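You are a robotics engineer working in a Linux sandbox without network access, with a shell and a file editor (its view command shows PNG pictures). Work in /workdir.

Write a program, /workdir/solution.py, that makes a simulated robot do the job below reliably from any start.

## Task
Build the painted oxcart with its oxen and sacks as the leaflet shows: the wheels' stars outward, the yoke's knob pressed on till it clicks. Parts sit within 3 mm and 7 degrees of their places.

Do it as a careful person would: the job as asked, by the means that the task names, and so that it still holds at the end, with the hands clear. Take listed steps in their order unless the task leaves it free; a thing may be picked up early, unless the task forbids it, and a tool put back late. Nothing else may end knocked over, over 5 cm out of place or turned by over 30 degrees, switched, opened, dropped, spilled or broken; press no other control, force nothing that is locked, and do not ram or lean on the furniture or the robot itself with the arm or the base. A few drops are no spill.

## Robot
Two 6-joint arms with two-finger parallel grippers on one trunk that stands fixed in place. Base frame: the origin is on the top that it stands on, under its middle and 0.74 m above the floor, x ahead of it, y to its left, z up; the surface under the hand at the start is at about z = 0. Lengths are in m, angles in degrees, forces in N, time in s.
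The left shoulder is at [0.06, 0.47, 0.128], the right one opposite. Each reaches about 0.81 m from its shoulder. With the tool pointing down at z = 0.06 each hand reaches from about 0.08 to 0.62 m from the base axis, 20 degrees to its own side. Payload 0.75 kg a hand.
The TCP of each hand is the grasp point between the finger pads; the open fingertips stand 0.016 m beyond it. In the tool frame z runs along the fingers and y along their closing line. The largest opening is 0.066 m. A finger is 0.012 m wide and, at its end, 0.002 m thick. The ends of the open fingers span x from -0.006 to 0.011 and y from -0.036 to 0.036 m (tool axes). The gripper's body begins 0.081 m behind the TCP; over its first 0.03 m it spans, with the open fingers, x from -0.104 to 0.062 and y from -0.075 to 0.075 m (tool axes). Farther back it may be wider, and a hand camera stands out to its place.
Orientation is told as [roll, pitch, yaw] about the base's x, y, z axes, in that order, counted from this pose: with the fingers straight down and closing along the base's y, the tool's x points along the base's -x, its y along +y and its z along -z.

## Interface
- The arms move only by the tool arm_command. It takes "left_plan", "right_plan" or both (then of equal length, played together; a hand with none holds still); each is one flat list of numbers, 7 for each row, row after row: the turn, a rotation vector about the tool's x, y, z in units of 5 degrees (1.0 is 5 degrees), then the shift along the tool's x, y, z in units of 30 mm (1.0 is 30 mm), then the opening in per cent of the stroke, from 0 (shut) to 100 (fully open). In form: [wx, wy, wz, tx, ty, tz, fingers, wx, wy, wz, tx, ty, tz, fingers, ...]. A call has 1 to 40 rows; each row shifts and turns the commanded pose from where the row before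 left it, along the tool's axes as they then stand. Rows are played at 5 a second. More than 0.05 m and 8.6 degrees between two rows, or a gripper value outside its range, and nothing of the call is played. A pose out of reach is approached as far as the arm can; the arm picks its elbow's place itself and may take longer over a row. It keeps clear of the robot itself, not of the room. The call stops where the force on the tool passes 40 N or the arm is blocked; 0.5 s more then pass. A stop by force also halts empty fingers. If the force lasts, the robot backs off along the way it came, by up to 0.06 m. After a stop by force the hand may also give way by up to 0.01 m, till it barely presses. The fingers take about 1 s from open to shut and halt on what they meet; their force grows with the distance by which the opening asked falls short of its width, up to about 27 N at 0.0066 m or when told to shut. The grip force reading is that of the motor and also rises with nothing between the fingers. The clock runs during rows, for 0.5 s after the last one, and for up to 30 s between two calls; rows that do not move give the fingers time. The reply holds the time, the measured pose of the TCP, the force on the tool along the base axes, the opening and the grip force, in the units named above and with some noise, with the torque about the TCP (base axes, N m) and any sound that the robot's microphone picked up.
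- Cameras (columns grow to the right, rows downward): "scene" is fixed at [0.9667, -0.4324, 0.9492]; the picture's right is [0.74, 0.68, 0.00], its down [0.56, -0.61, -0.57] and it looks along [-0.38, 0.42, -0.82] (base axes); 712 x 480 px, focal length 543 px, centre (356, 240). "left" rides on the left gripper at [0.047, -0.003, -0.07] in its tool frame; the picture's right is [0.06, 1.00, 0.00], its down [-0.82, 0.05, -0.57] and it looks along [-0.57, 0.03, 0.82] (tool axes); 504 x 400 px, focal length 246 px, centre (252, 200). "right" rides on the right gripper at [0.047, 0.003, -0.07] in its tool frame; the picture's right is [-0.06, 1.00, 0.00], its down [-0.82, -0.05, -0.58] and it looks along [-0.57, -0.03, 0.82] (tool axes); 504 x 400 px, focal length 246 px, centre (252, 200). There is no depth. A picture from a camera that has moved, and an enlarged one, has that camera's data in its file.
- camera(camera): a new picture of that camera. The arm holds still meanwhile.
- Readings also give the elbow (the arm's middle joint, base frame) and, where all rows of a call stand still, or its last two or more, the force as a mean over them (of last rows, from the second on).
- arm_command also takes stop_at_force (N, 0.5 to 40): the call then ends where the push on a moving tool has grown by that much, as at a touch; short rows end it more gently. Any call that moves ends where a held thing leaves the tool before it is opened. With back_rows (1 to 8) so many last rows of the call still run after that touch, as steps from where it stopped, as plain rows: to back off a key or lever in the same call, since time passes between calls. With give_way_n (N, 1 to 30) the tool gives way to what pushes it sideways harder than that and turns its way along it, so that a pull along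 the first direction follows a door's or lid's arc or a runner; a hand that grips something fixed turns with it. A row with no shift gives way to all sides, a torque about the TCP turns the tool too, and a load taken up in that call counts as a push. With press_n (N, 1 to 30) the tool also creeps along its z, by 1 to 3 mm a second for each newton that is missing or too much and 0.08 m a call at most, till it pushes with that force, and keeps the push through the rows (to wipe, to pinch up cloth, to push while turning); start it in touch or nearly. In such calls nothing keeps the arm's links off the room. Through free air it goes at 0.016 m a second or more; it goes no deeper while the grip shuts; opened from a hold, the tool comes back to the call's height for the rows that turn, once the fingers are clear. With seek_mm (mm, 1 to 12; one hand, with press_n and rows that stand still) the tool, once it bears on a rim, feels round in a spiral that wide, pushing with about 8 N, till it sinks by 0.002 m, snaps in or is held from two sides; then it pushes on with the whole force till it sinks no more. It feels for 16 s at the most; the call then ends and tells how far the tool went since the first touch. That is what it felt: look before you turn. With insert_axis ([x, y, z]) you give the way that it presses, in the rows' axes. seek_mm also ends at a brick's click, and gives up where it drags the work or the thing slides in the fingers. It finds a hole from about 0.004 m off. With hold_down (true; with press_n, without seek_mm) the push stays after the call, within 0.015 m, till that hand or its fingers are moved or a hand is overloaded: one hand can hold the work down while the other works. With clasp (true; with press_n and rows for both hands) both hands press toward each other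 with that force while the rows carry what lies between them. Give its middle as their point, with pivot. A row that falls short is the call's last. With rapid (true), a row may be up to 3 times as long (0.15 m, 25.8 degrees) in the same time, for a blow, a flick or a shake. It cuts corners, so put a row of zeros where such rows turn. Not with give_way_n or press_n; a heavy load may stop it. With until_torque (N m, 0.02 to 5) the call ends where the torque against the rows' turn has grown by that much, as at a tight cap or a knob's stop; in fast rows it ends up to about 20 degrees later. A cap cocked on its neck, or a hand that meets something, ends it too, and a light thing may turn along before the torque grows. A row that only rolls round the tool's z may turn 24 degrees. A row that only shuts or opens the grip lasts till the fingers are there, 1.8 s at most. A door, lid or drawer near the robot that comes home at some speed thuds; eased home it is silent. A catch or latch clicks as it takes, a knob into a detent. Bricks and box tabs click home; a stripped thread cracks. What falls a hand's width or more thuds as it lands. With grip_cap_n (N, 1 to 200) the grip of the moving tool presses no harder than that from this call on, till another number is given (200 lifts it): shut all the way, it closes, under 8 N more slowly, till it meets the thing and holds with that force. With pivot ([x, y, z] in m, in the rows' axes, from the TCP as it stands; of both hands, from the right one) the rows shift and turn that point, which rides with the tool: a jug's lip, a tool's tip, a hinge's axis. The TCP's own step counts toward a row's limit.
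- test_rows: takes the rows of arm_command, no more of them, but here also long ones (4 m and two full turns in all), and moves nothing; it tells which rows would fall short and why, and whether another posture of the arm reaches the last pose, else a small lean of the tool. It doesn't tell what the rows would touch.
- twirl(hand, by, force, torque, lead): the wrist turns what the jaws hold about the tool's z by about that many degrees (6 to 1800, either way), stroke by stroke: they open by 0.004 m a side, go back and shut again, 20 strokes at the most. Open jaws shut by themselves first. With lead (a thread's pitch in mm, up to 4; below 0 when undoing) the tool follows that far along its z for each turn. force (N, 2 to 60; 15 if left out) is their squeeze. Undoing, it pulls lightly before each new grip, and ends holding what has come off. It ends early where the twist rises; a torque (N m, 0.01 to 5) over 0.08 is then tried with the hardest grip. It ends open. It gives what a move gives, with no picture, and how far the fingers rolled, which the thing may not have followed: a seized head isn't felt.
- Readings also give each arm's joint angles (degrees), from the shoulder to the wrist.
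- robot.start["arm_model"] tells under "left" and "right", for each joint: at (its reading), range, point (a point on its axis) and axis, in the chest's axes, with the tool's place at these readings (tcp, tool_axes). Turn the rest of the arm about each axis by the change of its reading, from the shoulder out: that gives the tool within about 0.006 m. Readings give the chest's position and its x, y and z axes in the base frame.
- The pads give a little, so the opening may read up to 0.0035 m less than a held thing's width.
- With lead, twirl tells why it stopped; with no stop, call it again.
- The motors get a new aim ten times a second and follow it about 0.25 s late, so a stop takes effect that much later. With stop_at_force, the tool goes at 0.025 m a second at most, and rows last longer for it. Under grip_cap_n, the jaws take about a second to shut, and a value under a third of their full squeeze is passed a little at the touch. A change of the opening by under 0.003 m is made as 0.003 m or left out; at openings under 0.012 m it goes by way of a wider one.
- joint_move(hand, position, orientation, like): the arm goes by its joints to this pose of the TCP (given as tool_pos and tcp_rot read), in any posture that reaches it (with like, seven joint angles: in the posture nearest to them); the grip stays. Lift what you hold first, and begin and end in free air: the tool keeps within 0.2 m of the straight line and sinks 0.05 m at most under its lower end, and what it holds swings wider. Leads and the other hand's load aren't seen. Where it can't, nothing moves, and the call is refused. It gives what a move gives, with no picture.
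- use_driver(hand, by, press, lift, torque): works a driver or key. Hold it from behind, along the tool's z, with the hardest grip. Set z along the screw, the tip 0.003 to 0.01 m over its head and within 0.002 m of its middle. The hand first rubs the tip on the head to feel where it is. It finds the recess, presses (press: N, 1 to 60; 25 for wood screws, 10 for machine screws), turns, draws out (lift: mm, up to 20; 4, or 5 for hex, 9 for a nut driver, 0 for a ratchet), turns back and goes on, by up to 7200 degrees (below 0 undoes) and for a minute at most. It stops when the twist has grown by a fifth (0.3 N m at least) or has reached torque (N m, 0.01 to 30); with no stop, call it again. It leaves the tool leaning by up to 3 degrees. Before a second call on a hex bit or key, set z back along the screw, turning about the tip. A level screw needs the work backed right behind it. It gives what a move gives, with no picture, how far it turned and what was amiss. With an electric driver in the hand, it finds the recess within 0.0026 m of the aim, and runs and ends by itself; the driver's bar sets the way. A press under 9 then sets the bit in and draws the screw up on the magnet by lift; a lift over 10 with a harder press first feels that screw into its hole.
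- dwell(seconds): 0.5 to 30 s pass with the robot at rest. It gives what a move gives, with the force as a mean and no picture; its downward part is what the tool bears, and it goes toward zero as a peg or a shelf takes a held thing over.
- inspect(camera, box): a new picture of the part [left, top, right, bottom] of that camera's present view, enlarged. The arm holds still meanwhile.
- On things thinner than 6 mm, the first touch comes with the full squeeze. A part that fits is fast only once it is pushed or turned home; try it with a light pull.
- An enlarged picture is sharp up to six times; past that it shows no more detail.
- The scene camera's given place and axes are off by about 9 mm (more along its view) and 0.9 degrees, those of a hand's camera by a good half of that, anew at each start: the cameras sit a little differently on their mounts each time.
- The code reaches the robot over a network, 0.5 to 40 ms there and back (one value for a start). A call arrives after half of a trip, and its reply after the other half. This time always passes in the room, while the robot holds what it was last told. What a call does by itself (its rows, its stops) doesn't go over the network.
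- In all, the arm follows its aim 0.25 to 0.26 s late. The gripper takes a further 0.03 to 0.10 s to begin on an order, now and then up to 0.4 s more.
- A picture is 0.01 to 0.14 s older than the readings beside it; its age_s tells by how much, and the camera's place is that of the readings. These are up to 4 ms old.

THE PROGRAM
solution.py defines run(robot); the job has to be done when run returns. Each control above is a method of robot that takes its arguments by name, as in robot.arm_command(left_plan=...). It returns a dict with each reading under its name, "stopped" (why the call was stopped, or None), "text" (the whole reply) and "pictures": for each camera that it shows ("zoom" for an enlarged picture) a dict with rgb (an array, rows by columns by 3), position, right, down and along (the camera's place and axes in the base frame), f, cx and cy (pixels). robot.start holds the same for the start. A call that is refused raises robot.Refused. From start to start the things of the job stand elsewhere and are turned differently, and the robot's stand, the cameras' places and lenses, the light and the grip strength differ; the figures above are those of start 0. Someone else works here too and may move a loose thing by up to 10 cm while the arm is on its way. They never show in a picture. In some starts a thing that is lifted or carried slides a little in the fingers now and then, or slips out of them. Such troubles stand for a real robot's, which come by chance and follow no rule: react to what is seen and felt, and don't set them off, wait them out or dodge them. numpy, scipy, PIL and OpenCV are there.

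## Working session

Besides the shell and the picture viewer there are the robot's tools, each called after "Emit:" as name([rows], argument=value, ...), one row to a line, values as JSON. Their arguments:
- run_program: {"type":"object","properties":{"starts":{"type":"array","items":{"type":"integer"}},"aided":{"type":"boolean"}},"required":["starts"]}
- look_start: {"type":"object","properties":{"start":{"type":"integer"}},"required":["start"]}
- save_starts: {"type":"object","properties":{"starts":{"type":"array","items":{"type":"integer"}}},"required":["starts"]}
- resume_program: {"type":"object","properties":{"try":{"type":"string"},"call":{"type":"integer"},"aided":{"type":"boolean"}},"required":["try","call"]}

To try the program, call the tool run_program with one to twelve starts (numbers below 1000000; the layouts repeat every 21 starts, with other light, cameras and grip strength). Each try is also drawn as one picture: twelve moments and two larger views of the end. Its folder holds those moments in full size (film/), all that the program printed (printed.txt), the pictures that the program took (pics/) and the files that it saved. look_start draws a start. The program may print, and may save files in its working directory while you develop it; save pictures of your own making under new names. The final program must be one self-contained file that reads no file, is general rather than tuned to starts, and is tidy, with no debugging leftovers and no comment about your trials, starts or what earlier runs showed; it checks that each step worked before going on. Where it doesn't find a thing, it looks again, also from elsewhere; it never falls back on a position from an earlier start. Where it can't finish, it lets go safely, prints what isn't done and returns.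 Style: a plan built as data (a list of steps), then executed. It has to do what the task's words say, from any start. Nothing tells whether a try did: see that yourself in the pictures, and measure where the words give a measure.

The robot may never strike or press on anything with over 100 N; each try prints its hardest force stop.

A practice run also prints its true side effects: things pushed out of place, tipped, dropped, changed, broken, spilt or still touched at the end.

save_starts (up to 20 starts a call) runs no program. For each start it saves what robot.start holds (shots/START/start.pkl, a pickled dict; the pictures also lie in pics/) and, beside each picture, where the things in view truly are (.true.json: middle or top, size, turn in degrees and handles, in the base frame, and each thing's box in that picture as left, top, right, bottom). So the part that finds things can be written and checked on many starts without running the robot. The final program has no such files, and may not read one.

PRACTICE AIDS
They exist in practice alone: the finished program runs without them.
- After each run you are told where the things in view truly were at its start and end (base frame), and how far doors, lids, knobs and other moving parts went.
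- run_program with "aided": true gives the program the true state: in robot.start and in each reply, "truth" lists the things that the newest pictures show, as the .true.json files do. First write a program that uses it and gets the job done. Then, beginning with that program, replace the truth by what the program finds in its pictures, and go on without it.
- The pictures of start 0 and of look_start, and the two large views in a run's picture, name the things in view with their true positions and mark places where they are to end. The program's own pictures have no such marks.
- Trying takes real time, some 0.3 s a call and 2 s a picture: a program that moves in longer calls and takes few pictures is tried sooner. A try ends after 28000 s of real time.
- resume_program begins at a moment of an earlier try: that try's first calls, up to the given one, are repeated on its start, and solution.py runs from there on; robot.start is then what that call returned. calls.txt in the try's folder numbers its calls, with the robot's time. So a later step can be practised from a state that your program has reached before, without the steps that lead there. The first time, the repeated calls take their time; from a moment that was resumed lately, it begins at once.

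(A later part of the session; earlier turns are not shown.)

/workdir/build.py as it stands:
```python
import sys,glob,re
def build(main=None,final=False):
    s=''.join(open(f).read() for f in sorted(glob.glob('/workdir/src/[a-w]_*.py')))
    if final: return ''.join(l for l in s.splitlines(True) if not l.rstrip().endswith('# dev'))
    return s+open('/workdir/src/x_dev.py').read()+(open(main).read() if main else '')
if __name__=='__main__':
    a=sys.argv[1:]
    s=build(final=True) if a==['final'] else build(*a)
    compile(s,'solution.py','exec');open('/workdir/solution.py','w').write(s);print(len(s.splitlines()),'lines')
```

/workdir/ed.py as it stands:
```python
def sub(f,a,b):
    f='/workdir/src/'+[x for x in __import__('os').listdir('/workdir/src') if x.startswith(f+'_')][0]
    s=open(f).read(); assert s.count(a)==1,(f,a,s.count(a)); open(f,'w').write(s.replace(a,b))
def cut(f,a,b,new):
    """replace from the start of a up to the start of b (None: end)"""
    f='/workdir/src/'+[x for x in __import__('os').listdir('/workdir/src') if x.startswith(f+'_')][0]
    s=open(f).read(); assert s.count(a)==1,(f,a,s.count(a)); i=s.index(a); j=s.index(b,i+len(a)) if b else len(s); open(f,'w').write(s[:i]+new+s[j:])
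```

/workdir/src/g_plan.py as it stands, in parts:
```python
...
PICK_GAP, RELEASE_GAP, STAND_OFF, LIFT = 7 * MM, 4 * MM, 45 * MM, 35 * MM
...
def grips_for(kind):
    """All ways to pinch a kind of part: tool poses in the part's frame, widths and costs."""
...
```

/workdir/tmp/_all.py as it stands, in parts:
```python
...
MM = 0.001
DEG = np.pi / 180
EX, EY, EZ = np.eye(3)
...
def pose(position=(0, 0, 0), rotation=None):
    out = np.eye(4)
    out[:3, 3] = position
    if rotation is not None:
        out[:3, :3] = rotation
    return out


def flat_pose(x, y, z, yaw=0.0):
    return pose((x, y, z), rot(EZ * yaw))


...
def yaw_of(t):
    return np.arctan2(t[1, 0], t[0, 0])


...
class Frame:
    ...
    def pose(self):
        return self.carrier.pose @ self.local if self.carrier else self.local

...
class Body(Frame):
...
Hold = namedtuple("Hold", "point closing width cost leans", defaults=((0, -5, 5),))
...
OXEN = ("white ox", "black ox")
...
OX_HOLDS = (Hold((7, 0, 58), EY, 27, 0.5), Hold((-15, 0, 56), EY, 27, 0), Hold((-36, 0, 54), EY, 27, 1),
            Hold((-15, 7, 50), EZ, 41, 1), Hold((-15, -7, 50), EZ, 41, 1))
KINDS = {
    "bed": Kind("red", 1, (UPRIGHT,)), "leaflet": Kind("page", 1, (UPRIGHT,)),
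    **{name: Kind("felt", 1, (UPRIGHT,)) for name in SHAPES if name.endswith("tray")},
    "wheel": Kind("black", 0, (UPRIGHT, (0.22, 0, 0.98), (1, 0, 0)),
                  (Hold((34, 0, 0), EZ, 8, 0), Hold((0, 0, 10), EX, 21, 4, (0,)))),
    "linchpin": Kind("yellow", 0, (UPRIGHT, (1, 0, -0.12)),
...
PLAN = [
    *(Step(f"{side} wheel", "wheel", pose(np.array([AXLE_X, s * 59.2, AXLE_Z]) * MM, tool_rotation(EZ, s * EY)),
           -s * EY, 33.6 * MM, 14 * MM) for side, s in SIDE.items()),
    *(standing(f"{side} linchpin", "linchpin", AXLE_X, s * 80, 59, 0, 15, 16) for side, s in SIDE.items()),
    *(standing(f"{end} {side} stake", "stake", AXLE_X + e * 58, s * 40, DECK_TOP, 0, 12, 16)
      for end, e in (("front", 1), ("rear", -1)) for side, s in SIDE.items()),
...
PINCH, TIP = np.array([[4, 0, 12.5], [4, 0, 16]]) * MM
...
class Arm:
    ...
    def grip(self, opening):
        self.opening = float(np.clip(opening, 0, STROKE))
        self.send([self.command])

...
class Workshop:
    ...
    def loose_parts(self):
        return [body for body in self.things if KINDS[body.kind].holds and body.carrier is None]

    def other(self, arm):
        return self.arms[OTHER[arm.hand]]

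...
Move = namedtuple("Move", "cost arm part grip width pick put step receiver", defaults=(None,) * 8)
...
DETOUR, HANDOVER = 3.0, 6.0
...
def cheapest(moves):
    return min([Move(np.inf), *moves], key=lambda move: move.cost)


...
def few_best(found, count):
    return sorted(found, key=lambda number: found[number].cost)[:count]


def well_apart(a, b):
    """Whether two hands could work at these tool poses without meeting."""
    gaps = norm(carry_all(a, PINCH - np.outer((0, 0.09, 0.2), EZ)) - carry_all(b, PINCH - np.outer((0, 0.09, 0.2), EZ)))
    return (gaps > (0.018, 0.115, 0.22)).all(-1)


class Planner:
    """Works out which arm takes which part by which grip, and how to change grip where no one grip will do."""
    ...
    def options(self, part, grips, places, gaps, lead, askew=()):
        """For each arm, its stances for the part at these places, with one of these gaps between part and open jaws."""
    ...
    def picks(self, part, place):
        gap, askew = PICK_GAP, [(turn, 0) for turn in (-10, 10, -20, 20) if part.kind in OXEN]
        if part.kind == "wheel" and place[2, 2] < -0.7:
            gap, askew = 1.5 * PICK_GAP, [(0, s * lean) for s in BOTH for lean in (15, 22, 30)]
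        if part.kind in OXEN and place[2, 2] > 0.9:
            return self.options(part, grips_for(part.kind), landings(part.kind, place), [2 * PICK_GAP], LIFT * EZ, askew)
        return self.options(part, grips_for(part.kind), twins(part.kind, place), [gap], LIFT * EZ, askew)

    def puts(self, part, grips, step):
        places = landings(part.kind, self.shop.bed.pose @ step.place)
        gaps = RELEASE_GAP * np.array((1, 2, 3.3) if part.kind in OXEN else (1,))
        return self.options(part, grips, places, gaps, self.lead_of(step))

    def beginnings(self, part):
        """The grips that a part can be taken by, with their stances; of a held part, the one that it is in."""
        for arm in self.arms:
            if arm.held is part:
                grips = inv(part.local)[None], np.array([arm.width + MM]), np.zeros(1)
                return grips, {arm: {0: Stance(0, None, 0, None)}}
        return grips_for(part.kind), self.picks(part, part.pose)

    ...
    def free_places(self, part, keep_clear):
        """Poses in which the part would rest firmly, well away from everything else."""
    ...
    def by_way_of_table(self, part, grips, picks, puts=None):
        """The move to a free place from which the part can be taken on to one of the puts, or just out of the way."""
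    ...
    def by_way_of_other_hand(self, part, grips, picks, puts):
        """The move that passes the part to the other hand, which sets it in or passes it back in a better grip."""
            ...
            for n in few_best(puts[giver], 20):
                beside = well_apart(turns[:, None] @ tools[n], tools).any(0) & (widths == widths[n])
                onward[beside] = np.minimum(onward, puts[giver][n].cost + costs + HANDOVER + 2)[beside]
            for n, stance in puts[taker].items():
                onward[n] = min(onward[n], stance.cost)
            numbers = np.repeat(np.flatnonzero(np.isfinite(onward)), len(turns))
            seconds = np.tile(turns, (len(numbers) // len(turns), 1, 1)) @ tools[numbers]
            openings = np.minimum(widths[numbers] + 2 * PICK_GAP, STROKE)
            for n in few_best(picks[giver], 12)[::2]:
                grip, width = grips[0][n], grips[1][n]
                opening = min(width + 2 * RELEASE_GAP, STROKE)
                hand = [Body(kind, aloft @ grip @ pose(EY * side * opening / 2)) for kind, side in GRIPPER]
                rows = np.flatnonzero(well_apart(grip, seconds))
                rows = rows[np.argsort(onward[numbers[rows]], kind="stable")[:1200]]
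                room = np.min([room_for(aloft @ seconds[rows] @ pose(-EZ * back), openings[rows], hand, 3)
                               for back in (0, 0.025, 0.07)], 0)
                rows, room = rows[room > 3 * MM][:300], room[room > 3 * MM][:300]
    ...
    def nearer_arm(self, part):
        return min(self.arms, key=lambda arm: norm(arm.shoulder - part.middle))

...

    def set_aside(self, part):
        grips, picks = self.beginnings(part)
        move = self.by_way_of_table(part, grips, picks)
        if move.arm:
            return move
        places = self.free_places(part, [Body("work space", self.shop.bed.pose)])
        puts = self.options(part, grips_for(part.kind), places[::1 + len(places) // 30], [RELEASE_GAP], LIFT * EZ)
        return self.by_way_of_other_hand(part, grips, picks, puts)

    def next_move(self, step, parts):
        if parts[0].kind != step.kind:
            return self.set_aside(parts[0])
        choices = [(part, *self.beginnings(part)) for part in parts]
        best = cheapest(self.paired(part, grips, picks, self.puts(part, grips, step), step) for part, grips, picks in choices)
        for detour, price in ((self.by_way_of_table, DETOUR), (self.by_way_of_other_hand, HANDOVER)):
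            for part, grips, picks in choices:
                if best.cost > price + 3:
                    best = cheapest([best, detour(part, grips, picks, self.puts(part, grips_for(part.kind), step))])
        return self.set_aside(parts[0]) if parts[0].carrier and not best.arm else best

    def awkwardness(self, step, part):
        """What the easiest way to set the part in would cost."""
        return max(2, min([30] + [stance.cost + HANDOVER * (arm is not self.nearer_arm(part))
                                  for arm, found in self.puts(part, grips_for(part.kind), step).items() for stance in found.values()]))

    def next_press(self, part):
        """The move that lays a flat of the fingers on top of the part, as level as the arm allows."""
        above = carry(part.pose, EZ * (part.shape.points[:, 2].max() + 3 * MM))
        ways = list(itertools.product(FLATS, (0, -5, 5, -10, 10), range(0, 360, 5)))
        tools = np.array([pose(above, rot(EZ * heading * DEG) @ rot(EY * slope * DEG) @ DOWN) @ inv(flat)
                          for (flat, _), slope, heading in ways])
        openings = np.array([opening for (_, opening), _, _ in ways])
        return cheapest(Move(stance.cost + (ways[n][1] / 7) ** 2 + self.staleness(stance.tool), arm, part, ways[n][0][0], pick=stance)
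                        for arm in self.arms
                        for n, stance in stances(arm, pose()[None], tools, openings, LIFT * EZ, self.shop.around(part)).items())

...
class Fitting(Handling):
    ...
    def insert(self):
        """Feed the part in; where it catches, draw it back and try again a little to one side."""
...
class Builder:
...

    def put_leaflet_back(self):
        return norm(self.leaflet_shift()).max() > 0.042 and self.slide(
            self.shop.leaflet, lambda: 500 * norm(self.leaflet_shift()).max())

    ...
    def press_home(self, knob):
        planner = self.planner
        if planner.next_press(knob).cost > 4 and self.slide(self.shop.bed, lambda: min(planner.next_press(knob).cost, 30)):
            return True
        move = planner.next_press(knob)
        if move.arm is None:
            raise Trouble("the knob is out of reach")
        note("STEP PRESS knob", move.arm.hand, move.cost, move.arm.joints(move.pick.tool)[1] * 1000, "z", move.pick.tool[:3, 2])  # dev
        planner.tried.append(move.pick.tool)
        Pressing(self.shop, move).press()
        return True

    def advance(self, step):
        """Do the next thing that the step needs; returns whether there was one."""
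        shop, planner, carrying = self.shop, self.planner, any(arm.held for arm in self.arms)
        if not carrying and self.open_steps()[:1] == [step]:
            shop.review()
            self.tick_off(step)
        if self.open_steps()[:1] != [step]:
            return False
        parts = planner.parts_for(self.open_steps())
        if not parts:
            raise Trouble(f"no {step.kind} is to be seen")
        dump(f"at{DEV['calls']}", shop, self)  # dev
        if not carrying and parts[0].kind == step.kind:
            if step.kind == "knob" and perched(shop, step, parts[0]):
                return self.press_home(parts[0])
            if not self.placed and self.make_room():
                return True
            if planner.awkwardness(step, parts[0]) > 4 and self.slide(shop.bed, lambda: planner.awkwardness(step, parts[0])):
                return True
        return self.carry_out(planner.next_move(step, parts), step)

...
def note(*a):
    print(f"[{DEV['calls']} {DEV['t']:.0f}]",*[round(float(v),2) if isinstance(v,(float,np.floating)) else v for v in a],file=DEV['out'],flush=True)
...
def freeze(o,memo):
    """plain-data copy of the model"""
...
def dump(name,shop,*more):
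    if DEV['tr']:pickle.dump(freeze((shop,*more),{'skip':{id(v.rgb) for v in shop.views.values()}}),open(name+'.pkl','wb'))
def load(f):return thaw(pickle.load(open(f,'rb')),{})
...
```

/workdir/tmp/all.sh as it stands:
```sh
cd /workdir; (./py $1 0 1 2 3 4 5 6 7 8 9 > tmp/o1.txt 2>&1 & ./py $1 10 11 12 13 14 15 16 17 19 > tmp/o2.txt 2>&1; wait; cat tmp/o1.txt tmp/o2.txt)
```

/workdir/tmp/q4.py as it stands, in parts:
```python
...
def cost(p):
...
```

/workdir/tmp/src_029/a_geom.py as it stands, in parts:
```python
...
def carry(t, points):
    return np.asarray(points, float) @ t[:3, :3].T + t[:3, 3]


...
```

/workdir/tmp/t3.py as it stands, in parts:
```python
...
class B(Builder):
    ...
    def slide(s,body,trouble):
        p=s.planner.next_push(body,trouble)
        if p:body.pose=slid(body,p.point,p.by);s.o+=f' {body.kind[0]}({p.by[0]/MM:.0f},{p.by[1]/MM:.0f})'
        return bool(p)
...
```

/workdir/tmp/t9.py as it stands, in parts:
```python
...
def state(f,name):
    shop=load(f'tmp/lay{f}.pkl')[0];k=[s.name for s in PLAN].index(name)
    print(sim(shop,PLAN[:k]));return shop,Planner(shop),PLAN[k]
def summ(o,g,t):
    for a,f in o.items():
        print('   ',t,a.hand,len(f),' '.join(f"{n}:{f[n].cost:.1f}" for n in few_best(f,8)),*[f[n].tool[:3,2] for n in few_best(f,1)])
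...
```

```bash
cd /workdir && cat tmp/e9.py src/x_dev.py && python3 build.py tmp/e9.py && (time sh tmp/all.sh tmp/t3.py) 2>&1 | cut -c1-330 | tail -30
```

```text
_run=run
def run(robot):
    import traceback
    robot=Spy(robot);made=[];init=Builder.__init__
    Builder.__init__=lambda s,r:(made.append(s),init(s,r))[1]
    try:_run(robot)
    except Exception: note('! crash',traceback.format_exc());print(traceback.format_exc()[-300:])
    shop=made[0].shop;dump('end',shop,shop.shoot('scene',shop.bed.middle,.16),DEV['truth']);note('end',time.time()-DEV['t0'])

import pickle,sys,os
np.set_printoptions(precision=2,suppress=True,linewidth=200)
DEV=dict(n=0,calls=0,t=0.0,log=[],truth={},t0=time.time(),out=sys.stdout,tr=None)
def note(*a):
    print(f"[{DEV['calls']} {DEV['t']:.0f}]",*[round(float(v),2) if isinstance(v,(float,np.floating)) else v for v in a],file=DEV['out'],flush=True)
class Spy:
    def __init__(s,r):
        s.r=r;s.start=r.start;s.Refused=r.Refused;DEV['out']=open('out.txt','w');DEV['tr']=open('trace.txt','w')
    def __getattr__(s,k):
        def f(**a):
            r=getattr(s.r,k)(**a);DEV['calls']+=1;DEV['t']=r.get('t',DEV['t'])
            if 'heard' in r['text'] and k!='arm_command':note('HEARD',k,r.get('heard'))
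            if r.get('truth'):DEV['truth']=r['truth']
            return r
        return f
    def __getstate__(s):return {}
    def __setstate__(s,d):pass
def trace(arm,r):
    h=arm.hand
    if DEV['tr']:print(DEV['calls'],h,arm.tool.pose[:3,3]/MM,arm.q/DEG,'w',r[h+'_width'],r[h+'_grip_force'],'F',r[h+'_wrist_force'],'b',arm.bias/DEG,r['stopped'] or '',r.get('sound',''),file=DEV['tr'],flush=True)
    if r['stopped'] or r.get('sound') or 'heard' in r['text']:note('HEARD',r['stopped'],[l for l in r['text'].splitlines() if 'heard' in l])
def overlay(picture,show,bodies,k=1,g=0.8,count=500):
    im=(255*(picture.rgb/255.)**g).astype(np.uint8)
    if k!=1:im=cv2.resize(im,None,fx=k,fy=k,interpolation=cv2.INTER_CUBIC)
    for b in show:
        s=outline(picture,b,bodies,count) if picture.may_show(b) else None
        if s is None: continue
        u=((picture.project(s[0])[0]+.5)*k-.5).round().astype(int);im[u[:,1],u[:,0]]=(0,255,255)
    return im
def freeze(o,memo):
    """plain-data copy of the model"""
    if isinstance(o,Shape) or isinstance(o,Spy):return None
    if isinstance(o,tuple) and hasattr(o,'_fields'):return {'__nt':type(o).__name__,'v':[freeze(v,memo) for v in o]}
    if isinstance(o,(list,tuple,set)):return type(o)(freeze(v,memo) for v in o) if not isinstance(o,set) else {'__set':[freeze(v,memo) for v in o]}
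    if isinstance(o,dict):return {'__d':[(freeze(k,memo),freeze(v,memo)) for k,v in o.items()]}
    if isinstance(o,np.ndarray) and o.dtype==np.uint8 and o.ndim==3:return {'__im':cv2.imencode('.jpg',o,[cv2.IMWRITE_JPEG_QUALITY,96,cv2.IMWRITE_JPEG_SAMPLING_FACTOR,cv2.IMWRITE_JPEG_SAMPLING_FACTOR_444])[1]} if id(o) not in memo.get('skip',()) else None
    if type(o).__name__ in globals() and hasattr(o,'__dict__'):
        if id(o) not in memo:
            d=memo[id(o)]={'__c':type(o).__name__};d['v']={k:freeze(v,memo) for k,v in o.__dict__.items()}
        return memo[id(o)]
    return o
def thaw(o,memo):
    if isinstance(o,(list,tuple)):return type(o)(thaw(v,memo) for v in o)
    if not isinstance(o,dict):return o
    if '__nt' in o:return globals()[o['__nt']](*thaw(o['v'],memo))
    if '__set' in o:return set(thaw(o['__set'],memo))
    if '__d' in o:return {thaw(k,memo):thaw(v,memo) for k,v in o['__d']}
    if '__im' in o:return cv2.imdecode(o['__im'],1)
    if id(o) not in memo:
        x=memo[id(o)]=object.__new__(globals()[o['__c']]);x.__dict__.update({k:thaw(v,memo) for k,v in o['v'].items()})
        if isinstance(x,Body):x.shape=SHAPES[x.kind]
    return memo[id(o)]
def dump(name,shop,*more):
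    if DEV['tr']:pickle.dump(freeze((shop,*more),{'skip':{id(v.rgb) for v in shop.views.values()}}),open(name+'.pkl','wb'))
def load(f):return thaw(pickle.load(open(f,'rb')),{})
def show(shop,arm,pictures,marks,parts,result):
    DEV['n']+=1
    note(f"look{DEV['n']}",arm.hand,'dtool',twist_between(arm.tool_at(arm.q),arm.tool.pose)/TWIST_UNITS,'share',result.share(marks,arm.eye),result.share(marks,shop.scene),*[f"{p.kind} {result.share([p],arm.eye):.2f}/{result.share([p],shop.scene):.2f}" for p in parts])
    dump(f"look{DEV['n']:03d}",shop,arm,pictures,marks,parts,DEV['truth'])
def resumed(robot,f):
    robot=Spy(robot);shop,b=load(f);shop.robot=robot
    for a in shop.arms.values():a.robot=robot
    return shop,b
2279 lines
0  sacL0+5> l(-33,-2) b(-60,1) b(-12,-1) whiR5+4 blaL2+3 b(1,-25) yokR4+1 lf28 22
1  l(3,-90) l(-25,-0) b(-90,3) b(-12,-1) whiR0+1> b(2,-25) knoL1+0> l(-2,90) lf18 33
2  l(-33,-1) b(-60,3) whiR4+2 b(3,-50) yokR5+1 lf28 15
3  H9 blaR0+0> l(-33,-3) b(-75,-2) linR2+1> whiR1+0> b(4,40) blaR3+2> b(0,-60) yokR2+2 knoL3+0> lf28 67
4  l(-1,-50) l(-25,1) b(-60,3) b(-25,-1) blaL0+0> yokR4+1 l(1,50) lf24 18
5  l(-33,-0) b(-60,6) gatR4+3 b(-5,-50) b(-1,33) blaL1+0> lf28 47
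6  l(-25,1) b(-75,-1) b(-25,3) blaL2+0> yokR3+2 knoL3+2 lf25 16
7  l(-33,1) l(2,-40) b(-60,2) whiR4+3 blaL1+0> b(7,-90) yokR3+2 knoL1+0> l(-1,40) lf25 26
8  l(-1,-90) l(-25,1) l(0,-25) b(-33,1) whiR1+0> b(3,-40) gatL2+3 b(-0,-25) blaL2+4 yokR6+1 l(0,90) lf34 34
9  l(2,-60) l(-25,-0) b(-25,2) b(-40,6) sidR1+4 [white ox:X] blaL4+4 b(-6,-90) yokR5+5 b(6,90) knoL3+0> l(-1,60) lf20 85
10  l(-0,-90) l(-25,0) b(-60,-4) b(-12,1) whiR2+0> blaL3+0> yokR3+3 knoL3+1 l(1,90) lf18 19
11  l(-2,-90) l(-3,-90) l(-25,1) b(-60,-1) H8 [right side:X] [white ox:X] blaL4+2 b(7,49) yokL3+3 l(-1,90) l(3,90) lf18 62
12  l(1,-75) l(-25,0) b(-75,-2) b(-4,-40) sacL4+2 whiR1+0> yokR4+1 knoL2+0> l(0,75) lf19 27
13  l(-9,-90) l(-33,3) l(-0,-25) b(-38,13) b(-19,-57) b(-12,1) linL3+2 staR2+3 b(7,60) b(1,-75) sidL3+2 b(-1,90) b(-12,-0) gatL2+4 b(2,-40) b(2,-50) whiR3+3 b(-11,49) blaL4+1 l(1,90) lf35 53
14  l(-33,1) l(1,-40) b(-49,-10) b(-8,39) b(-25,-3) gatL2+3 whiR2+3 blaL0+0> knoL0+0> l(-0,40) lf25 31
15  l(-33,-1) b(-60,6) whiR5+2 b(0,-60) yokR3+2 knoL2+0> knoL1+3 lf28 23
16  l(-33,-4) l(4,-60) b(-90,0) whiR1+0> blaL0+0> b(6,-40) yokR4+4 knoL2+4 l(-4,60) lf23 39
17  l(-33,-1) b(-60,-3) b(-4,-60) knoL4+3 lf28 21
19  l(-39,-8) l(5,-50) b(-89,11) b(2,-50) whiR9+0> whiR2+3 blaL1+0> b(-2,60) yokR7+5 knoL1+0> l(-4,50) lf21 49

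real	6m3.039s
user	10m42.271s
sys	0m28.222s
```

```bash
cd /workdir && cat tmp/t3.py tmp/t9.py tmp/all.sh; cat src/f_arm.py
```

```text
from L import *
class B(Builder):
    def __init__(s,shop):
        s.shop=shop;s.planner=Planner(shop);s.arms=s.planner.arms;s.o=''
        shop.leaflet=[b for b in shop.things if b.kind=='leaflet'][0]
        for b in (shop.bed,shop.leaflet):
            if not hasattr(b,'home'):b.home=b.pose
    def slide(s,body,trouble):
        p=s.planner.next_push(body,trouble)
        if p:body.pose=slid(body,p.point,p.by);s.o+=f' {body.kind[0]}({p.by[0]/MM:.0f},{p.by[1]/MM:.0f})'
        return bool(p)
def sim(shop,steps=PLAN):
    b=B(shop);P=b.planner
    for a in P.arms:a.way_out=None
    for s in steps:
        for k in range(14):
            parts=P.parts_for(PLAN[[t.name for t in PLAN].index(s.name):])
            if not any(a.held for a in P.arms) and parts[0].kind==s.kind:
                if s is PLAN[0] and b.make_room():continue
                if P.awkwardness(s,parts[0])>4 and b.slide(shop.bed,lambda:P.awkwardness(s,parts[0])):continue
            m=P.next_move(s,parts)
            if m.arm is None:
                b.o+=f' [{s.name}:X]';shop.things.append(Body(s.kind,s.place,shop.bed))
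                for a in P.arms:
                    if a.held:a.held=None;b.o+='held'
                shop.things.remove(parts[0])
                break
            if m.receiver and m.arm.held:b.o+=f' H{m.cost:.0f}';m.arm.held=None;m=m.receiver
            if not m.arm.held:m.arm.held=m.part;m.part.carrier=m.arm.tool;m.part.local=inv(m.grip);m.arm.width=m.width-MM;c0=m.pick.cost;continue
            m.arm.held=m.part.carrier=None;m.part.pose=shop.bed.pose@m.step.place
            if m.step is not s or m.cost+c0>4:b.o+=f" {m.part.kind[:3]}{m.arm.hand[0].upper()}{c0:.0f}+{m.put.cost:.0f}"+('' if m.step is s else '>')
            if m.step is s:m.part.ride_on(shop.bed);break
        else:b.o+=' LOOP'
    if steps is PLAN:
        while b.put_leaflet_back():pass
        b.o+=f' lf{norm(b.leaflet_shift()).max()/MM:.0f}'
    return b.o
if __name__=='__main__':
  for f in sys.argv[1:]:
    t=time.time();print(f,sim(load(f'tmp/lay{f}.pkl')[0]),round(time.time()-t),flush=True)
from L import *
sys.path.insert(0,'tmp');from t3 import sim
def state(f,name):
    shop=load(f'tmp/lay{f}.pkl')[0];k=[s.name for s in PLAN].index(name)
    print(sim(shop,PLAN[:k]));return shop,Planner(shop),PLAN[k]
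def summ(o,g,t):
    for a,f in o.items():
        print('   ',t,a.hand,len(f),' '.join(f"{n}:{f[n].cost:.1f}" for n in few_best(f,8)),*[f[n].tool[:3,2] for n in few_best(f,1)])
if __name__=='__main__':
  for a in sys.argv[1:]:
    f,name=a.split(':');shop,P,s=state(f,name);print(a,shop.bed.pose[:3,3],round(yaw_of(shop.bed.pose)/DEG),[x.offsets[9:12]/MM for x in P.arms])
    g=grips_for(s.kind)
    for p in shop.loose_parts():
        if p.kind==s.kind:
            print(p.kind,p.pose[:3,3]/MM,p.pose[:3,2]);summ(P.picks(p,p.pose),g,'pick');last=p
    summ(P.puts(last,g,s),g,'put')
    m=P.next_move(s,P.parts_for(PLAN[[t.name for t in PLAN].index(s.name):]));print(m.cost,m.arm and m.arm.hand,m.step and m.step.name)
cd /workdir; (./py $1 0 1 2 3 4 5 6 7 8 9 > tmp/o1.txt 2>&1 & ./py $1 10 11 12 13 14 15 16 17 19 > tmp/o2.txt 2>&1; wait; cat tmp/o1.txt tmp/o2.txt)


# ---------------------------------------------------------------- one arm

STROKE = 0.066
PINCH, TIP = np.array([[4, 0, 12.5], [4, 0, 16]]) * MM
# Flats of the fingers to press with, each with its z facing out, and the opening that leaves a groove along it.
FLATS = ((pose(TIP), 7 * MM), (pose(np.array([-9, 0, -6]) * MM, rot(EY * -69 * DEG)), 0.0))
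GRIPPER = (("finger -1", -1), ("finger 1", 1), ("palm", 0), ("lens", 0))


class Trouble(Exception):
    """Something didn't go as planned; the step is taken up again from a fresh look."""


class Arm:
    """Drives one soft arm, and learns from its pictures how far its readings are off."""

    STRAY = spread(0.3, 0.3, 0.3, 1.3, 1.3, 1.3)
    STIFFNESS = np.array([43, 265, 227, 78, 37, 10.4])
    DEAD_BAND = np.array([0.04, 0.1, 0.07, 0.12, 0.12, 0.2]) * DEG

    def __init__(self, robot, hand):
        self.robot, self.hand, start = robot, hand, robot.start
        self.q, reading = read_joints(start, hand), read_tool(start, hand)
        self.shoulder = np.array(start["chest position"]) + [0.06, 0.47 * SIDE[hand], 0]
        self.tool = Frame(reading)
        self.eye = Frame(inv(reading) @ camera_pose(start["pictures"][hand]), self.tool)
        self.links = [Body("link"), Body("link")]
        self.bodies = [Body(kind, pose(), self.tool) for kind, _ in GRIPPER] + self.links
        self.fingers = self.bodies[:2]
        self.held, self.opening, self.clicked = None, STROKE, False
        # While the hand is among the things: the shift that gets it clear.
        self.way_out = None
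        # Offsets of the six joints, of the arm's base, of the tool, and what strays from these near the last look.
        self.offsets, self.anchor = np.zeros(24), reading
        self.doubt = np.diag(np.r_[np.full(6, 2 * DEG) ** 2, np.diag(spread(0.3, 0.3, 0.3, 14, 14, 3)),
                                   np.diag(spread(0.5, 0.5, 0.5, 1.5, 1.5, 1.5)), np.diag(self.STRAY)])
        self.way, self.bias, self.play = np.zeros((3, 6))
        self.command = arm_frames(self.shoulder, self.q - self.lag(self.q, self.way))[0]
        self.take(start)

    # -- where the tool truly is

    def nearness(self, tool):
        distance, angle = gap_between(tool, self.anchor)
        return np.exp(-distance / 0.25 - angle / 1.5)

    def mounts(self, offsets):
        return nudged(pose(self.shoulder), offsets[6:12]), nudged(pose(), offsets[12:18])

    def tool_at(self, q, offsets=None):
        offsets = self.offsets if offsets is None else offsets
        base, tip = self.mounts(offsets)
        tool = base @ arm_frames((0, 0, 0), q + offsets[:6])[0] @ tip
        return nudged(tool, offsets[18:] * self.nearness(tool))

    def joints(self, tools):
        """Joint readings and spans that put the tool at these poses."""
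        base, tip = self.mounts(self.offsets)
        q, span = joints_for(np.zeros(3), inv(base) @ tools @ inv(tip))
        return q - self.offsets[:6], span

    def expect(self):
        """Make ready for a look from here; returns the covariance of the tool's pose."""
        keep = np.r_[np.ones(18), np.full(6, min(self.nearness(self.tool.pose), 0.985))]
        self.offsets, self.doubt, self.anchor = self.offsets * keep, self.doubt * np.outer(keep, keep), self.tool.pose
        self.doubt[18:, 18:] += (1 - keep[-1] ** 2) * self.STRAY
        self.tool.pose = self.tool_at(self.q)
        slopes = self.slopes()
        return slopes @ self.doubt @ slopes.T

    def slopes(self):
        here = self.tool_at(self.q)
        return np.array([twist_between(here, self.tool_at(self.q, self.offsets + 1e-4 * e)) for e in np.eye(24)]).T / 1e-4

    def learn(self, covariance):
        """Take in that a look has put the tool where it now stands."""
        slopes = self.slopes()
        expected = slopes @ self.doubt @ slopes.T
        gain = self.doubt @ slopes.T @ np.linalg.inv(expected)
        self.anchor = self.tool.pose
        for _ in range(3):
            self.offsets = self.offsets + gain @ twist_between(self.tool_at(self.q), self.tool.pose)
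        self.doubt = self.doubt - gain @ (expected - covariance) @ gain.T

    def take(self, reply):
        rough = read_joints(reply, self.hand)
        miss = twist_between(arm_frames(self.shoulder, rough)[0], read_tool(reply, self.hand))
        scale = TWIST_UNITS * [0.05, 0.05, 0.05, 0.1, 0.1, 0.1]
        rate = jacobian(self.shoulder, rough) / scale[:, None]
        self.q = rough + np.linalg.solve(rate.T @ rate + np.eye(6) / (0.1 * DEG) ** 2, rate.T @ (miss / scale))
        self.width, self.tool.pose = reply[self.hand + "_width"], self.tool_at(self.q)
        self.force = np.array(reply[self.hand + "_wrist_force"])
        for s, finger in zip(BOTH, self.fingers):
            finger.local = pose(EY * s * self.width / 2)
        _, axes, points = arm_frames(self.shoulder + self.offsets[9:12], self.q + self.offsets[:6])
        for link, a, b in zip(self.links, points[1:3], points[[2, 4]]):
            link.pose = pose(a, tool_rotation(axes[1], np.cross(b - a, axes[1])))

    # -- moving

    def lag(self, q, way):
        """How far weight and friction leave each joint from its command when it has moved this way."""
        load = gravity_torques(q)
        friction = [0.2, 0.45, 0.45, 0.2, 0.35, 0.33] + np.abs(load) * [0, 0.11, 0, 1.2, 0.3, 0]
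        return (load * [0, 0.17, 0.05, 1.2, 0.7, 0] - way * friction) * DEG + self.bias + way * self.play

    def send(self, commands):
        rows = []
        for command in commands:
            for place in line(self.command, command, 0.045, 8 * DEG):
                move, self.command = inv(self.command) @ place, place
                rows.append([*rotvec(move[:3, :3]) / (5 * DEG), *move[:3, 3] / 0.03, 100 * self.opening / STROKE])
        for first in range(0, len(rows), 40):
            reply = self.robot.arm_command(**{self.hand + "_plan": np.ravel(rows[first:first + 40]).round(6).tolist()})
            self.take(reply)
            self.clicked |= "click" in reply["text"] or "snap" in reply["text"]
            trace(self, reply)  # dev
            if reply["stopped"]:
                self.command, self.way = read_tool(reply, self.hand), 0 * self.way
                raise Trouble(f"the {self.hand} arm was stopped: {reply['stopped']}")

    def follow(self, path, gain=0.6):
        """Run through joint readings with commands that allow for the lag; gain is how much of the miss to learn."""
        way, slack, commands = self.way, self.q, []
        for q in path:
            way = np.where(np.abs(q - slack) > self.DEAD_BAND, np.sign(q - slack), way)
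            slack = np.clip(slack, q - self.DEAD_BAND, q + self.DEAD_BAND)
            if not commands and (way != self.way)[1:3].any():
                commands.append(self.q - self.lag(self.q, 0.75 * way + 0.25 * self.way))
            commands.append(q - self.lag(q, way))
        self.way = way
        self.send([arm_frames(self.shoulder, q)[0] for q in commands])
        miss = np.clip(self.q - path[-1], -DEG, DEG)
        gain = np.where((miss * way > 0.4 * DEG) & (self.STIFFNESS > 200), 0.6, gain)
        self.bias = np.clip(self.bias + 0.65 * gain * miss, -2.5 * DEG, 2.5 * DEG)
        self.play = np.clip(self.play + 0.35 * gain * miss * way, -0.6 * DEG, 0.6 * DEG)

    def path_through(self, tools):
        return self.joints(np.array([nudged(tool, -self.offsets[18:] * self.nearness(tool)) for tool in tools]))[0]

    def glide(self, target, step=0.008, gain=0.6):
        self.follow(self.path_through(line(self.tool.pose, target, step, 4 * DEG)), gain)

    def settle(self, target, within=1.0 * MM, tries=4):
        for _ in range(tries):
            if gap_between(self.tool.pose, target)[0] > within:
                self.glide(target)

    def bear(self, force, point):
        """Add to the force with which this point of the tool bears; the shoulder first has to overcome its friction."""
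        command, lever = joints_for(self.shoulder, self.command)[0], point - self.tool.pose[:3, 3]
        torques = np.r_[np.cross(lever, force), force] @ jacobian(self.shoulder, self.q)
        shares = [1, 1, 0.7, 1, 1, 1] if (command - self.q)[1] > 0.3 * DEG else [0, 1, 0, 0, 0, 0]
        self.send([arm_frames(self.shoulder, command + torques * shares / self.STIFFNESS)[0]])

    def relax(self):
        self.way = np.zeros(6)
        self.send([arm_frames(self.shoulder, self.q - self.lag(self.q, self.way))[0]])

    def grip(self, opening):
        self.opening = float(np.clip(opening, 0, STROKE))
        self.send([self.command])

    def holds_something(self):
        return self.opening == 0 and self.width > 2.2 * MM
```

```bash
cd /workdir && (./py tmp/t9.py "9:white ox" > tmp/o1.txt 2>&1 & ./py tmp/t9.py "11:right side" "11:white ox" > tmp/o2.txt 2>&1; wait; cat tmp/o1.txt tmp/o2.txt)
```

```text
 l(2,-60) l(-25,-0) b(-25,2) b(-40,6) sidR1+4
9:white ox [ 0.51  0.04 -0.  ] -4 [array([ -1.46, -11.43,  -0.42]), array([  0.65, -11.15,  -0.5 ])]
white ox [ 657.03 -275.36   10.29] [0.   0.02 1.  ]
    pick left 0 
    pick right 91 285:1.2 287:1.5 282:1.5 393:1.5 66:1.6 394:1.7 69:1.8 284:1.8 [ 0.33  0.54 -0.77]
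    put left 0 
    put right 18 904:3.8 907:4.0 753:4.2 824:4.3 902:4.4 827:4.5 756:4.5 910:5.0 [ 0.24  0.94 -0.24]
inf None None
 l(-2,-90) l(-3,-90) l(-25,1) b(-60,-1) H8
11:right side [0.49 0.1  0.  ] -8 [array([-10.39,  12.4 ,  -1.23]), array([-17.16,   1.82,  -0.35])]
side [ 448.75 -231.15   10.  ] [ 0. -0.  1.]
    pick left 0 
    pick right 133 189:0.0 81:0.0 186:0.0 84:0.0 192:0.1 78:0.1 75:0.1 195:0.1 [-0.  0. -1.]
    put left 84 72:0.5 198:0.5 75:0.7 195:0.7 201:0.7 69:0.7 90:0.8 180:0.8 [ 0.49 -0.07 -0.87]
    put right 0 
inf None None
 l(-2,-90) l(-3,-90) l(-25,1) b(-60,-1) H8 [right side:X]
11:white ox [0.49 0.1  0.  ] -8 [array([-10.39,  12.4 ,  -1.23]), array([-17.16,   1.82,  -0.35])]
white ox [ 673.89 -100.64   10.91] [-0.  0.  1.]
    pick left 0 
    pick right 26 516:5.7 515:6.2 605:6.5 608:6.9 606:7.2 603:7.2 513:7.2 602:7.7 [ 0.44  0.75 -0.49]
    put left 0 
    put right 5 753:5.0 904:5.2 907:5.4 756:5.4 901:7.5 [ 0.31  0.92 -0.24]
inf None None
```

```bash
cd /workdir && ls shots | tr '\n' ' '; ./py -c "
import cv2,numpy as np
a=[cv2.imread(f'shots/{s}/pics/000_scene.png') for s in (9,11)]
cv2.imwrite('tmp/m1.png',np.hstack(a))"
```

```text
0 1 10 11 12 13 14 15 16 17 18 19 2 3 4 5 6 7 8 9 
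```

View /workdir/tmp/m1.png

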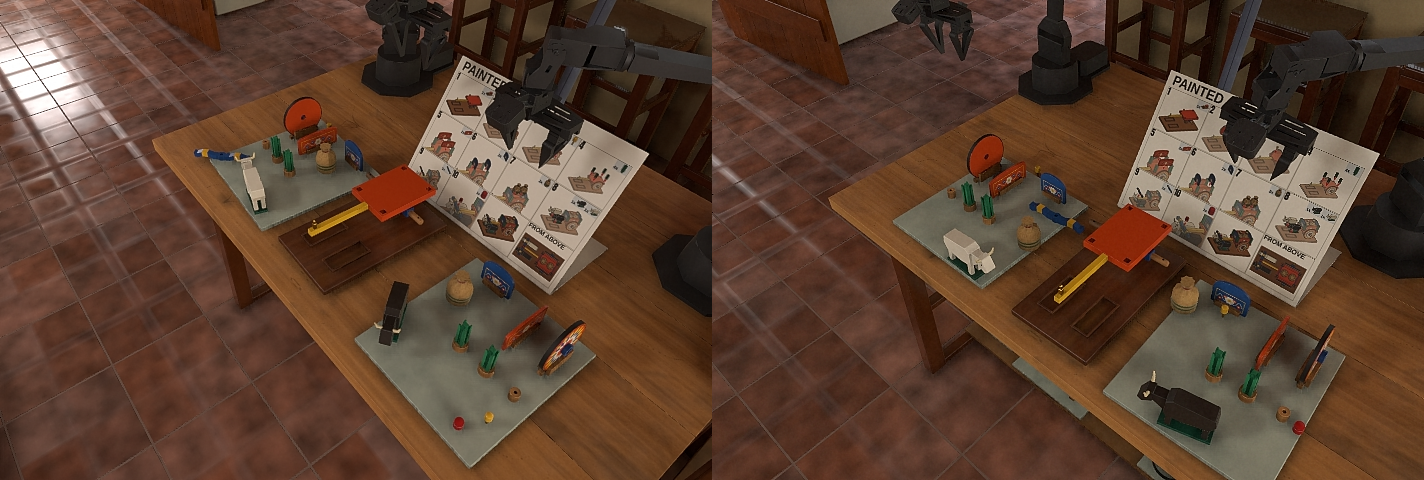

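```bash
cd /workdir && python3 - <<'E'
from ed import *
sub('i','''        """What the easiest way to set the part in would cost."""
        return max(2, min([30] + [stance.cost + HANDOVER * (arm is not self.nearer_arm(part))
                                  for arm, found in self.puts(part, grips_for(part.kind), step).items() for stance in found.values()]))
''','''        """What the easiest way to set the part in from above would cost."""
        puts = self.puts(part, grips_for(part.kind), step)
        return max(2, min([30] + [stance.cost + HANDOVER * (arm is not self.nearer_arm(part))
                                  for arm in puts for stance in puts[arm].values() if stance.tool[2, 2] < -0.5]))
''')
sub('i','''def well_apart(a, b):''','''def few_of_each_hold(found, tools):
    holds = defaultdict(list)
    for number in few_best(found, None):
        holds[tuple(carry(tools[number], PINCH).round(4))].append(number)
    return [number for numbers in holds.values() for number in numbers[:16:4]]


def well_apart(a, b):''')
sub('i','for n in few_best(picks[giver], 12)[::2]:','for n in few_of_each_hold(picks[giver], grips[0]):')
E
head -30 src/a_geom.py
```

```text
"""Builds the painted oxcart: finds each part in the pictures, plans a grip, sets the part in and checks it."""
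import itertools
import time
from collections import Counter, namedtuple
from functools import lru_cache

import cv2
import numpy as np
from scipy import ndimage
from scipy.spatial import ConvexHull
from scipy.spatial.transform import Rotation

MM = 0.001
DEG = np.pi / 180
EX, EY, EZ = np.eye(3)
BOTH = (-1, 1)
TWIST_UNITS = np.array([DEG] * 3 + [MM] * 3)
SIDE = {"left": 1, "right": -1}
OTHER = {"left": "right", "right": "left"}


# ---------------------------------------------------------------- rigid motions

def unit(v):
    v = np.asarray(v, float)
    return v / np.maximum(np.linalg.norm(v, axis=-1, keepdims=True), 1e-12)


def norm(v):
    return np.linalg.norm(v, axis=-1)
```

```bash
cd /workdir && python3 - <<'E'
from ed import *
sub('a','from collections import Counter, namedtuple','from collections import Counter, defaultdict, namedtuple')
sub('a','import time\n','import time  # dev\n')
E
(./py tmp/t3.py 9 3 > tmp/o1.txt 2>&1 & ./py tmp/t3.py 11 > tmp/o2.txt 2>&1; wait; cat tmp/o1.txt tmp/o2.txt)
```

```text
9  l(2,-60) l(-25,-0) b(-25,2) b(-40,6) sidR1+4 b(-5,-75) whiR2+0> whiR2+2 b(5,75) blaL4+4 b(-6,-90) b(4,60) yokR5+3 b(20,72) knoL3+0> knoL1+3 l(-1,60) lf20 82
3  H9 blaR0+0> l(-33,-3) b(-75,-2) linR2+1> whiR1+0> b(4,40) blaR3+2> b(0,-60) yokR2+2 knoL3+0> lf28 124
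11  l(-2,-90) l(-3,-90) l(-25,1) b(-60,-1) H8 H8 b(7,49) [white ox:X] blaL4+1 yokL3+3 l(-1,90) l(3,90) lf18 127
```

```bash
cd /workdir && cat > tmp/q10.py <<'E'
from L import *
sys.path.insert(0,'tmp');from t9 import *
if not os.path.exists('tmp/s11w.pkl'):
    shop,P,s=state(11,'white ox');pickle.dump(freeze((shop,),{}),open('tmp/s11w.pkl','wb'))
shop=load('tmp/s11w.pkl')[0];P=Planner(shop);s=[x for x in PLAN if x.name=='white ox'][0]
print(shop.bed.pose[:3,3],yaw_of(shop.bed.pose)/DEG)
for b in shop.things:
    if not b.carrier:print(b.kind,b.pose[:3,3]/MM,round(yaw_of(b.pose)/DEG))
p=[p for p in shop.loose_parts() if p.kind==s.kind][0];g=grips_for(p.kind)
picks=P.picks(p,p.pose);puts=P.puts(p,g,s);summ(picks,g,'pick');summ(puts,g,'put')
for o in (picks,puts):
  for a,f in o.items():
    print(a.hand,[(tuple((carry(g[0][n],PINCH)/MM).round().astype(int).tolist()),round(np.degrees(np.arctan2(g[0][n][0,2],-g[0][n][2,2]))),int(np.sign(g[0][n][1,1])),round(float(f[n].cost),1)) for n in few_best(f,14)])
pl=P.free_places(p,[]);print(len(pl),np.unique((pl[:,:2,3]*100).round(),axis=0).astype(int).tolist())
t=time.time();print(P.by_way_of_table(p,g,picks,puts).cost,time.time()-t);print(P.by_way_of_other_hand(p,g,picks,puts).cost,time.time()-t)
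E
./py tmp/q10.py
```

```text
 l(-2,-90) l(-3,-90) l(-25,1) b(-60,-1) H8 H8
[0.49 0.1  0.  ] -8.221099944520052
bed [490.94  99.69   0.  ] -8
left tray [464.08 419.79  -0.  ] 3
right tray [ 448.86 -231.      0.  ] 0
leaflet [312.93  18.84   0.  ] 1
white ox [ 673.89 -100.64   10.91] 88
black ox [681.56 375.56   9.87] -74
yoke [462.54 -73.87  13.79] 95
knob [568.53 522.43   8.5 ] 6
    pick left 0 
    pick right 26 516:5.7 515:6.2 605:6.5 608:6.9 606:7.2 603:7.2 513:7.2 602:7.7 [ 0.44  0.75 -0.49]
    put left 0 
    put right 5 753:5.0 904:5.2 907:5.4 756:5.4 901:7.5 [ 0.31  0.92 -0.24]
left []
right [((-36, 0, 54), 60, -1, 5.7), ((-36, 0, 54), 60, -1, 6.2), ((-36, 0, 54), 60, 1, 6.5), ((-36, 0, 54), 70, 1, 6.9), ((-36, 0, 54), 70, 1, 7.2), ((-36, 0, 54), 60, 1, 7.2), ((-36, 0, 54), 50, -1, 7.2), ((-36, 0, 54), 50, 1, 7.7), ((-15, 0, 56), 70, 1, 8.0), ((-15, 0, 56), 60, -1, 8.1), ((-15, 0, 56), 70, 1, 8.4), ((-36, 0, 54), 80, 1, 8.5), ((-36, 0, 54), 80, 1, 8.7), ((-15, 0, 56), 80, 1, 8.7)]
left []
right [((-15, 7, 50), 63, 1, 5.0), ((-15, -7, 50), 63, 1, 5.2), ((-15, -7, 50), 76, 1, 5.4), ((-15, 7, 50), 76, 1, 5.4), ((-15, -7, 50), 0, 1, 7.5)]
966 [[30, -45], [30, -42], [30, -40], [30, -37], [30, -35], [30, -32], [30, -30], [30, -27], [30, -25], [30, -22], [30, 28], [30, 30], [30, 33], [30, 35], [30, 38], [30, 40], [30, 43], [30, 45], [30, 48], [33, -45], [33, -42], [33, -40], [33, -37], [33, -35], [33, -32], [33, -30], [33, -27], [33, 28], [33, 30], [33, 33], [33, 35], [33, 38], [33, 40], [33, 43], [33, 45], [33, 48], [36, -45], [36, -42], [36, -40], [36, -37], [36, 30], [36, 33], [36, 35], [36, 38], [36, 40], [36, 43], [36, 45], [36, 48], [39, -45], [39, -42], [39, -40], [39, -37], [42, -45], [42, -42], [42, -40], [42, -37], [45, -45], [45, -42], [45, -40], [45, -37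], [48, -45], [48, -42], [48, -40], [48, -37], [48, -15], [48, 33], [48, 38], [51, -45], [51, -42], [51, -40], [51, -37], [51, -15], [51, 33], [51, 35], [54, -45], [54, -42], [54, -40], [54, -37], [54, -12], [54, -10], [54, 30], [54, 33], [57, -45], [57, -42], [57, -40], [57, -37], [57, -12], [57, -10], [57, 30], [57, 33]]
inf 66.55654263496399
inf 66.56589722633362
```

```bash
cd /workdir && cat > tmp/q11.py <<'E'
from L import *
G=note.__globals__
if len(sys.argv)>1:
    H=OX_HOLDS+(Hold((29,0,58),EY,17,2),)
    for k in OXEN:KINDS[k]=KINDS[k]._replace(holds=H)
shop=load('tmp/s11w.pkl')[0];P=Planner(shop);s=[x for x in PLAN if x.name=='white ox'][0]
p=[p for p in shop.loose_parts() if p.kind==s.kind][0];g=grips_for(p.kind)
for y in (0.02,0.04,0.06,0.08,0.1,0.13,0.15):
    o=f'{y:.2f}: '
    for yaw in (-16,-8,0,8,16):
        shop.bed.pose=flat_pose(0.491,y,0,yaw*DEG);puts=P.puts(p,g,s)
        o+=f' |{yaw}: '+' '.join(f"{a.hand[0]}{min([99]+[x.cost for x in f.values() if x.tool[2,2]<-.5]):4.1f}" for a,f in puts.items())
    print(o)
E
./py tmp/q11.py; ./py tmp/q11.py n
```

```text
0.02:  |-16: l99.0 r 5.7 |-8: l99.0 r 6.0 |0: l99.0 r 6.7 |8: l99.0 r 7.9 |16: l99.0 r99.0
0.04:  |-16: l99.0 r 8.5 |-8: l99.0 r 8.9 |0: l99.0 r99.0 |8: l99.0 r99.0 |16: l99.0 r99.0
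0.06:  |-16: l99.0 r99.0 |-8: l99.0 r99.0 |0: l99.0 r99.0 |8: l99.0 r99.0 |16: l99.0 r99.0
0.08:  |-16: l99.0 r99.0 |-8: l99.0 r99.0 |0: l99.0 r99.0 |8: l99.0 r99.0 |16: l99.0 r99.0
0.10:  |-16: l99.0 r99.0 |-8: l99.0 r99.0 |0: l99.0 r99.0 |8: l99.0 r99.0 |16: l99.0 r99.0
0.13:  |-16: l 6.4 r99.0 |-8: l 7.2 r99.0 |0: l99.0 r99.0 |8: l99.0 r99.0 |16: l99.0 r99.0
0.15:  |-16: l 3.8 r99.0 |-8: l 4.7 r99.0 |0: l 5.2 r99.0 |8: l 5.8 r99.0 |16: l 6.4 r99.0
0.02:  |-16: l99.0 r 5.7 |-8: l99.0 r 6.0 |0: l99.0 r 6.7 |8: l99.0 r 7.9 |16: l99.0 r99.0
0.04:  |-16: l99.0 r 8.5 |-8: l99.0 r 8.9 |0: l99.0 r99.0 |8: l99.0 r99.0 |16: l99.0 r99.0
0.06:  |-16: l99.0 r99.0 |-8: l99.0 r99.0 |0: l99.0 r99.0 |8: l99.0 r99.0 |16: l99.0 r99.0
0.08:  |-16: l99.0 r99.0 |-8: l99.0 r99.0 |0: l99.0 r99.0 |8: l99.0 r99.0 |16: l99.0 r99.0
0.10:  |-16: l99.0 r99.0 |-8: l99.0 r99.0 |0: l99.0 r99.0 |8: l99.0 r99.0 |16: l99.0 r99.0
0.13:  |-16: l 6.4 r99.0 |-8: l 7.2 r99.0 |0: l99.0 r99.0 |8: l99.0 r99.0 |16: l99.0 r99.0
0.15:  |-16: l 3.8 r99.0 |-8: l 4.7 r99.0 |0: l 5.2 r99.0 |8: l 5.8 r99.0 |16: l 6.4 r99.0
```

```bash
cd /workdir && python3 - <<'E'
from ed import *
sub('i','''        return self.set_aside(parts[0]) if parts[0].carrier and not best.arm else best
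''','''        return best if best.arm else self.set_aside(parts[0])
''')
sub('i','''        gaps = RELEASE_GAP * np.array((1, 2, 3.3) if part.kind in OXEN else (1,))
''','''        gaps = RELEASE_GAP * np.array([1] if part.kind not in OXEN else [1, 2, 3.3] if step.depth else [3.3])
''')
E
(./py tmp/t3.py 19 13 > tmp/o1.txt 2>&1 & ./py tmp/t3.py 11 > tmp/o2.txt 2>&1; wait; cat tmp/o1.txt tmp/o2.txt)
```

```text
Still running in the background as job /tmp/bash_jobs.1000/4d73d0f38cc8 (pid 8152).
```

```bash
cd /workdir && cat tmp/o1.txt tmp/o2.txt
```

```text
19  l(-39,-8) l(5,-50) b(-89,11) b(2,-50) whiR9+0> whiR2+3 blaL1+0> b(-2,50) H11 knoL3+2 l(-4,50) lf21 71
13  l(-9,-90) l(-33,3) l(-0,-25) b(-38,13) b(-19,-57) b(-12,1) linL3+2 b(-1,-12) b(9,59) b(-1,-60) sidL3+2 [rear gate:X] b(-0,-12) whiR1+2> b(-1,50) blaL4+1 l(1,90) lf35 92
11  l(-2,-90) l(-3,-90) l(-25,1) b(-60,-1) H8 H8 b(7,49) whiR6+0> whiR0+0> whiR0+0> whiR0+0> whiR0+0> whiR0+0> LOOP whiR0+0> blaL4+1 yokL3+3 l(-1,90) l(3,90) lf18 639
```

```bash
cd /workdir && python3 - <<'E'
from ed import *
cut('i','    def set_aside(self, part):','    def next_move(','''    def set_aside(self, part, resting=None):
        """The move toward laying the part down in a free place, which the resting arm is not to do."""
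        grips, picks = self.beginnings(part)
        move = self.by_way_of_table(part, grips, {arm: picks[arm] for arm in picks if arm is not resting})
        if move.arm:
            return move
        places = self.free_places(part, [Body("work space", self.shop.bed.pose)])
        puts = self.options(part, grips_for(part.kind), places[::1 + len(places) // 30], [RELEASE_GAP], LIFT * EZ)
        return self.by_way_of_other_hand(part, grips, picks, {**puts, resting: {}})

''')
cut('i','        return best if best.arm else self.set_aside(parts[0])','    def next_press(','''        if not best.arm:
            best = self.set_aside(parts[0], self.shop.other(self.easiest_put(step, parts[0]).arm))
        return best if best.arm else self.set_aside(parts[0])

    def easiest_put(self, step, part):
        """The easiest way to set the part in from above, whatever its grip."""
        puts, nearer = self.puts(part, grips_for(part.kind), step), self.nearer_arm(part)
        return cheapest([Move(30, nearer)] + [Move(max(2, stance.cost) + HANDOVER * (arm is not nearer), arm)
                                              for arm in puts for stance in puts[arm].values() if stance.tool[2, 2] < -0.33])

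''')
sub('k','''            if planner.awkwardness(step, parts[0]) > 4 and self.slide(shop.bed, lambda: planner.awkwardness(step, parts[0])):
                return True
''','''            if self.bring_bed_nearer(lambda: planner.easiest_put(step, parts[0]).cost):
                return True
''')
sub('k','''        if planner.next_press(knob).cost > 4 and self.slide(self.shop.bed, lambda: min(planner.next_press(knob).cost, 30)):
''','''        if self.bring_bed_nearer(lambda: min(planner.next_press(knob).cost, 30)):
''')
sub('k','''    def put_leaflet_back(self):''','''    def bring_bed_nearer(self, awkwardness):
        return awkwardness() > 4 and self.slide(self.shop.bed, awkwardness)

    def put_leaflet_back(self):''')
s=open('tmp/t3.py').read().replace("if P.awkwardness(s,parts[0])>4 and b.slide(shop.bed,lambda:P.awkwardness(s,parts[0])):continue","if b.bring_bed_nearer(lambda:P.easiest_put(s,parts[0]).cost):continue");open('tmp/t3.py','w').write(s)
E
(timeout 500 ./py tmp/t3.py 19 13 9 > tmp/o1.txt 2>&1 & timeout 500 ./py tmp/t3.py 11 > tmp/o2.txt 2>&1; wait; cat tmp/o1.txt tmp/o2.txt)
```

```text
19  l(-39,-8) l(5,-50) b(-89,11) b(2,-50) whiR9+0> whiR2+3 blaL1+0> b(-2,60) yokR7+5 knoL1+0> l(-4,50) lf21 80
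13  l(-9,-90) l(-33,3) l(-0,-25) b(-38,13) b(-19,-57) b(-12,1) linL3+2 staR2+3 b(7,60) b(1,-75) sidL3+2 b(-1,90) b(-12,-0) gatL2+4 b(2,-40) b(2,-50) whiR3+3 b(-11,49) blaL4+1 l(1,90) lf35 84
9  l(2,-60) l(-25,-0) b(-25,2) b(-40,6) sidR1+4 b(-5,-75) whiR2+0> whiR2+2 b(5,75) blaL4+4 b(-6,-90) yokR5+5 b(6,90) knoL3+0> l(-1,60) lf20 72
11  l(-2,-90) l(-3,-90) l(-25,1) b(-60,-1) H8 H8 b(7,49) H9 whiL0+0> whiL1+4 blaL4+1 yokL3+3 l(-1,90) l(3,90) lf18 133
```

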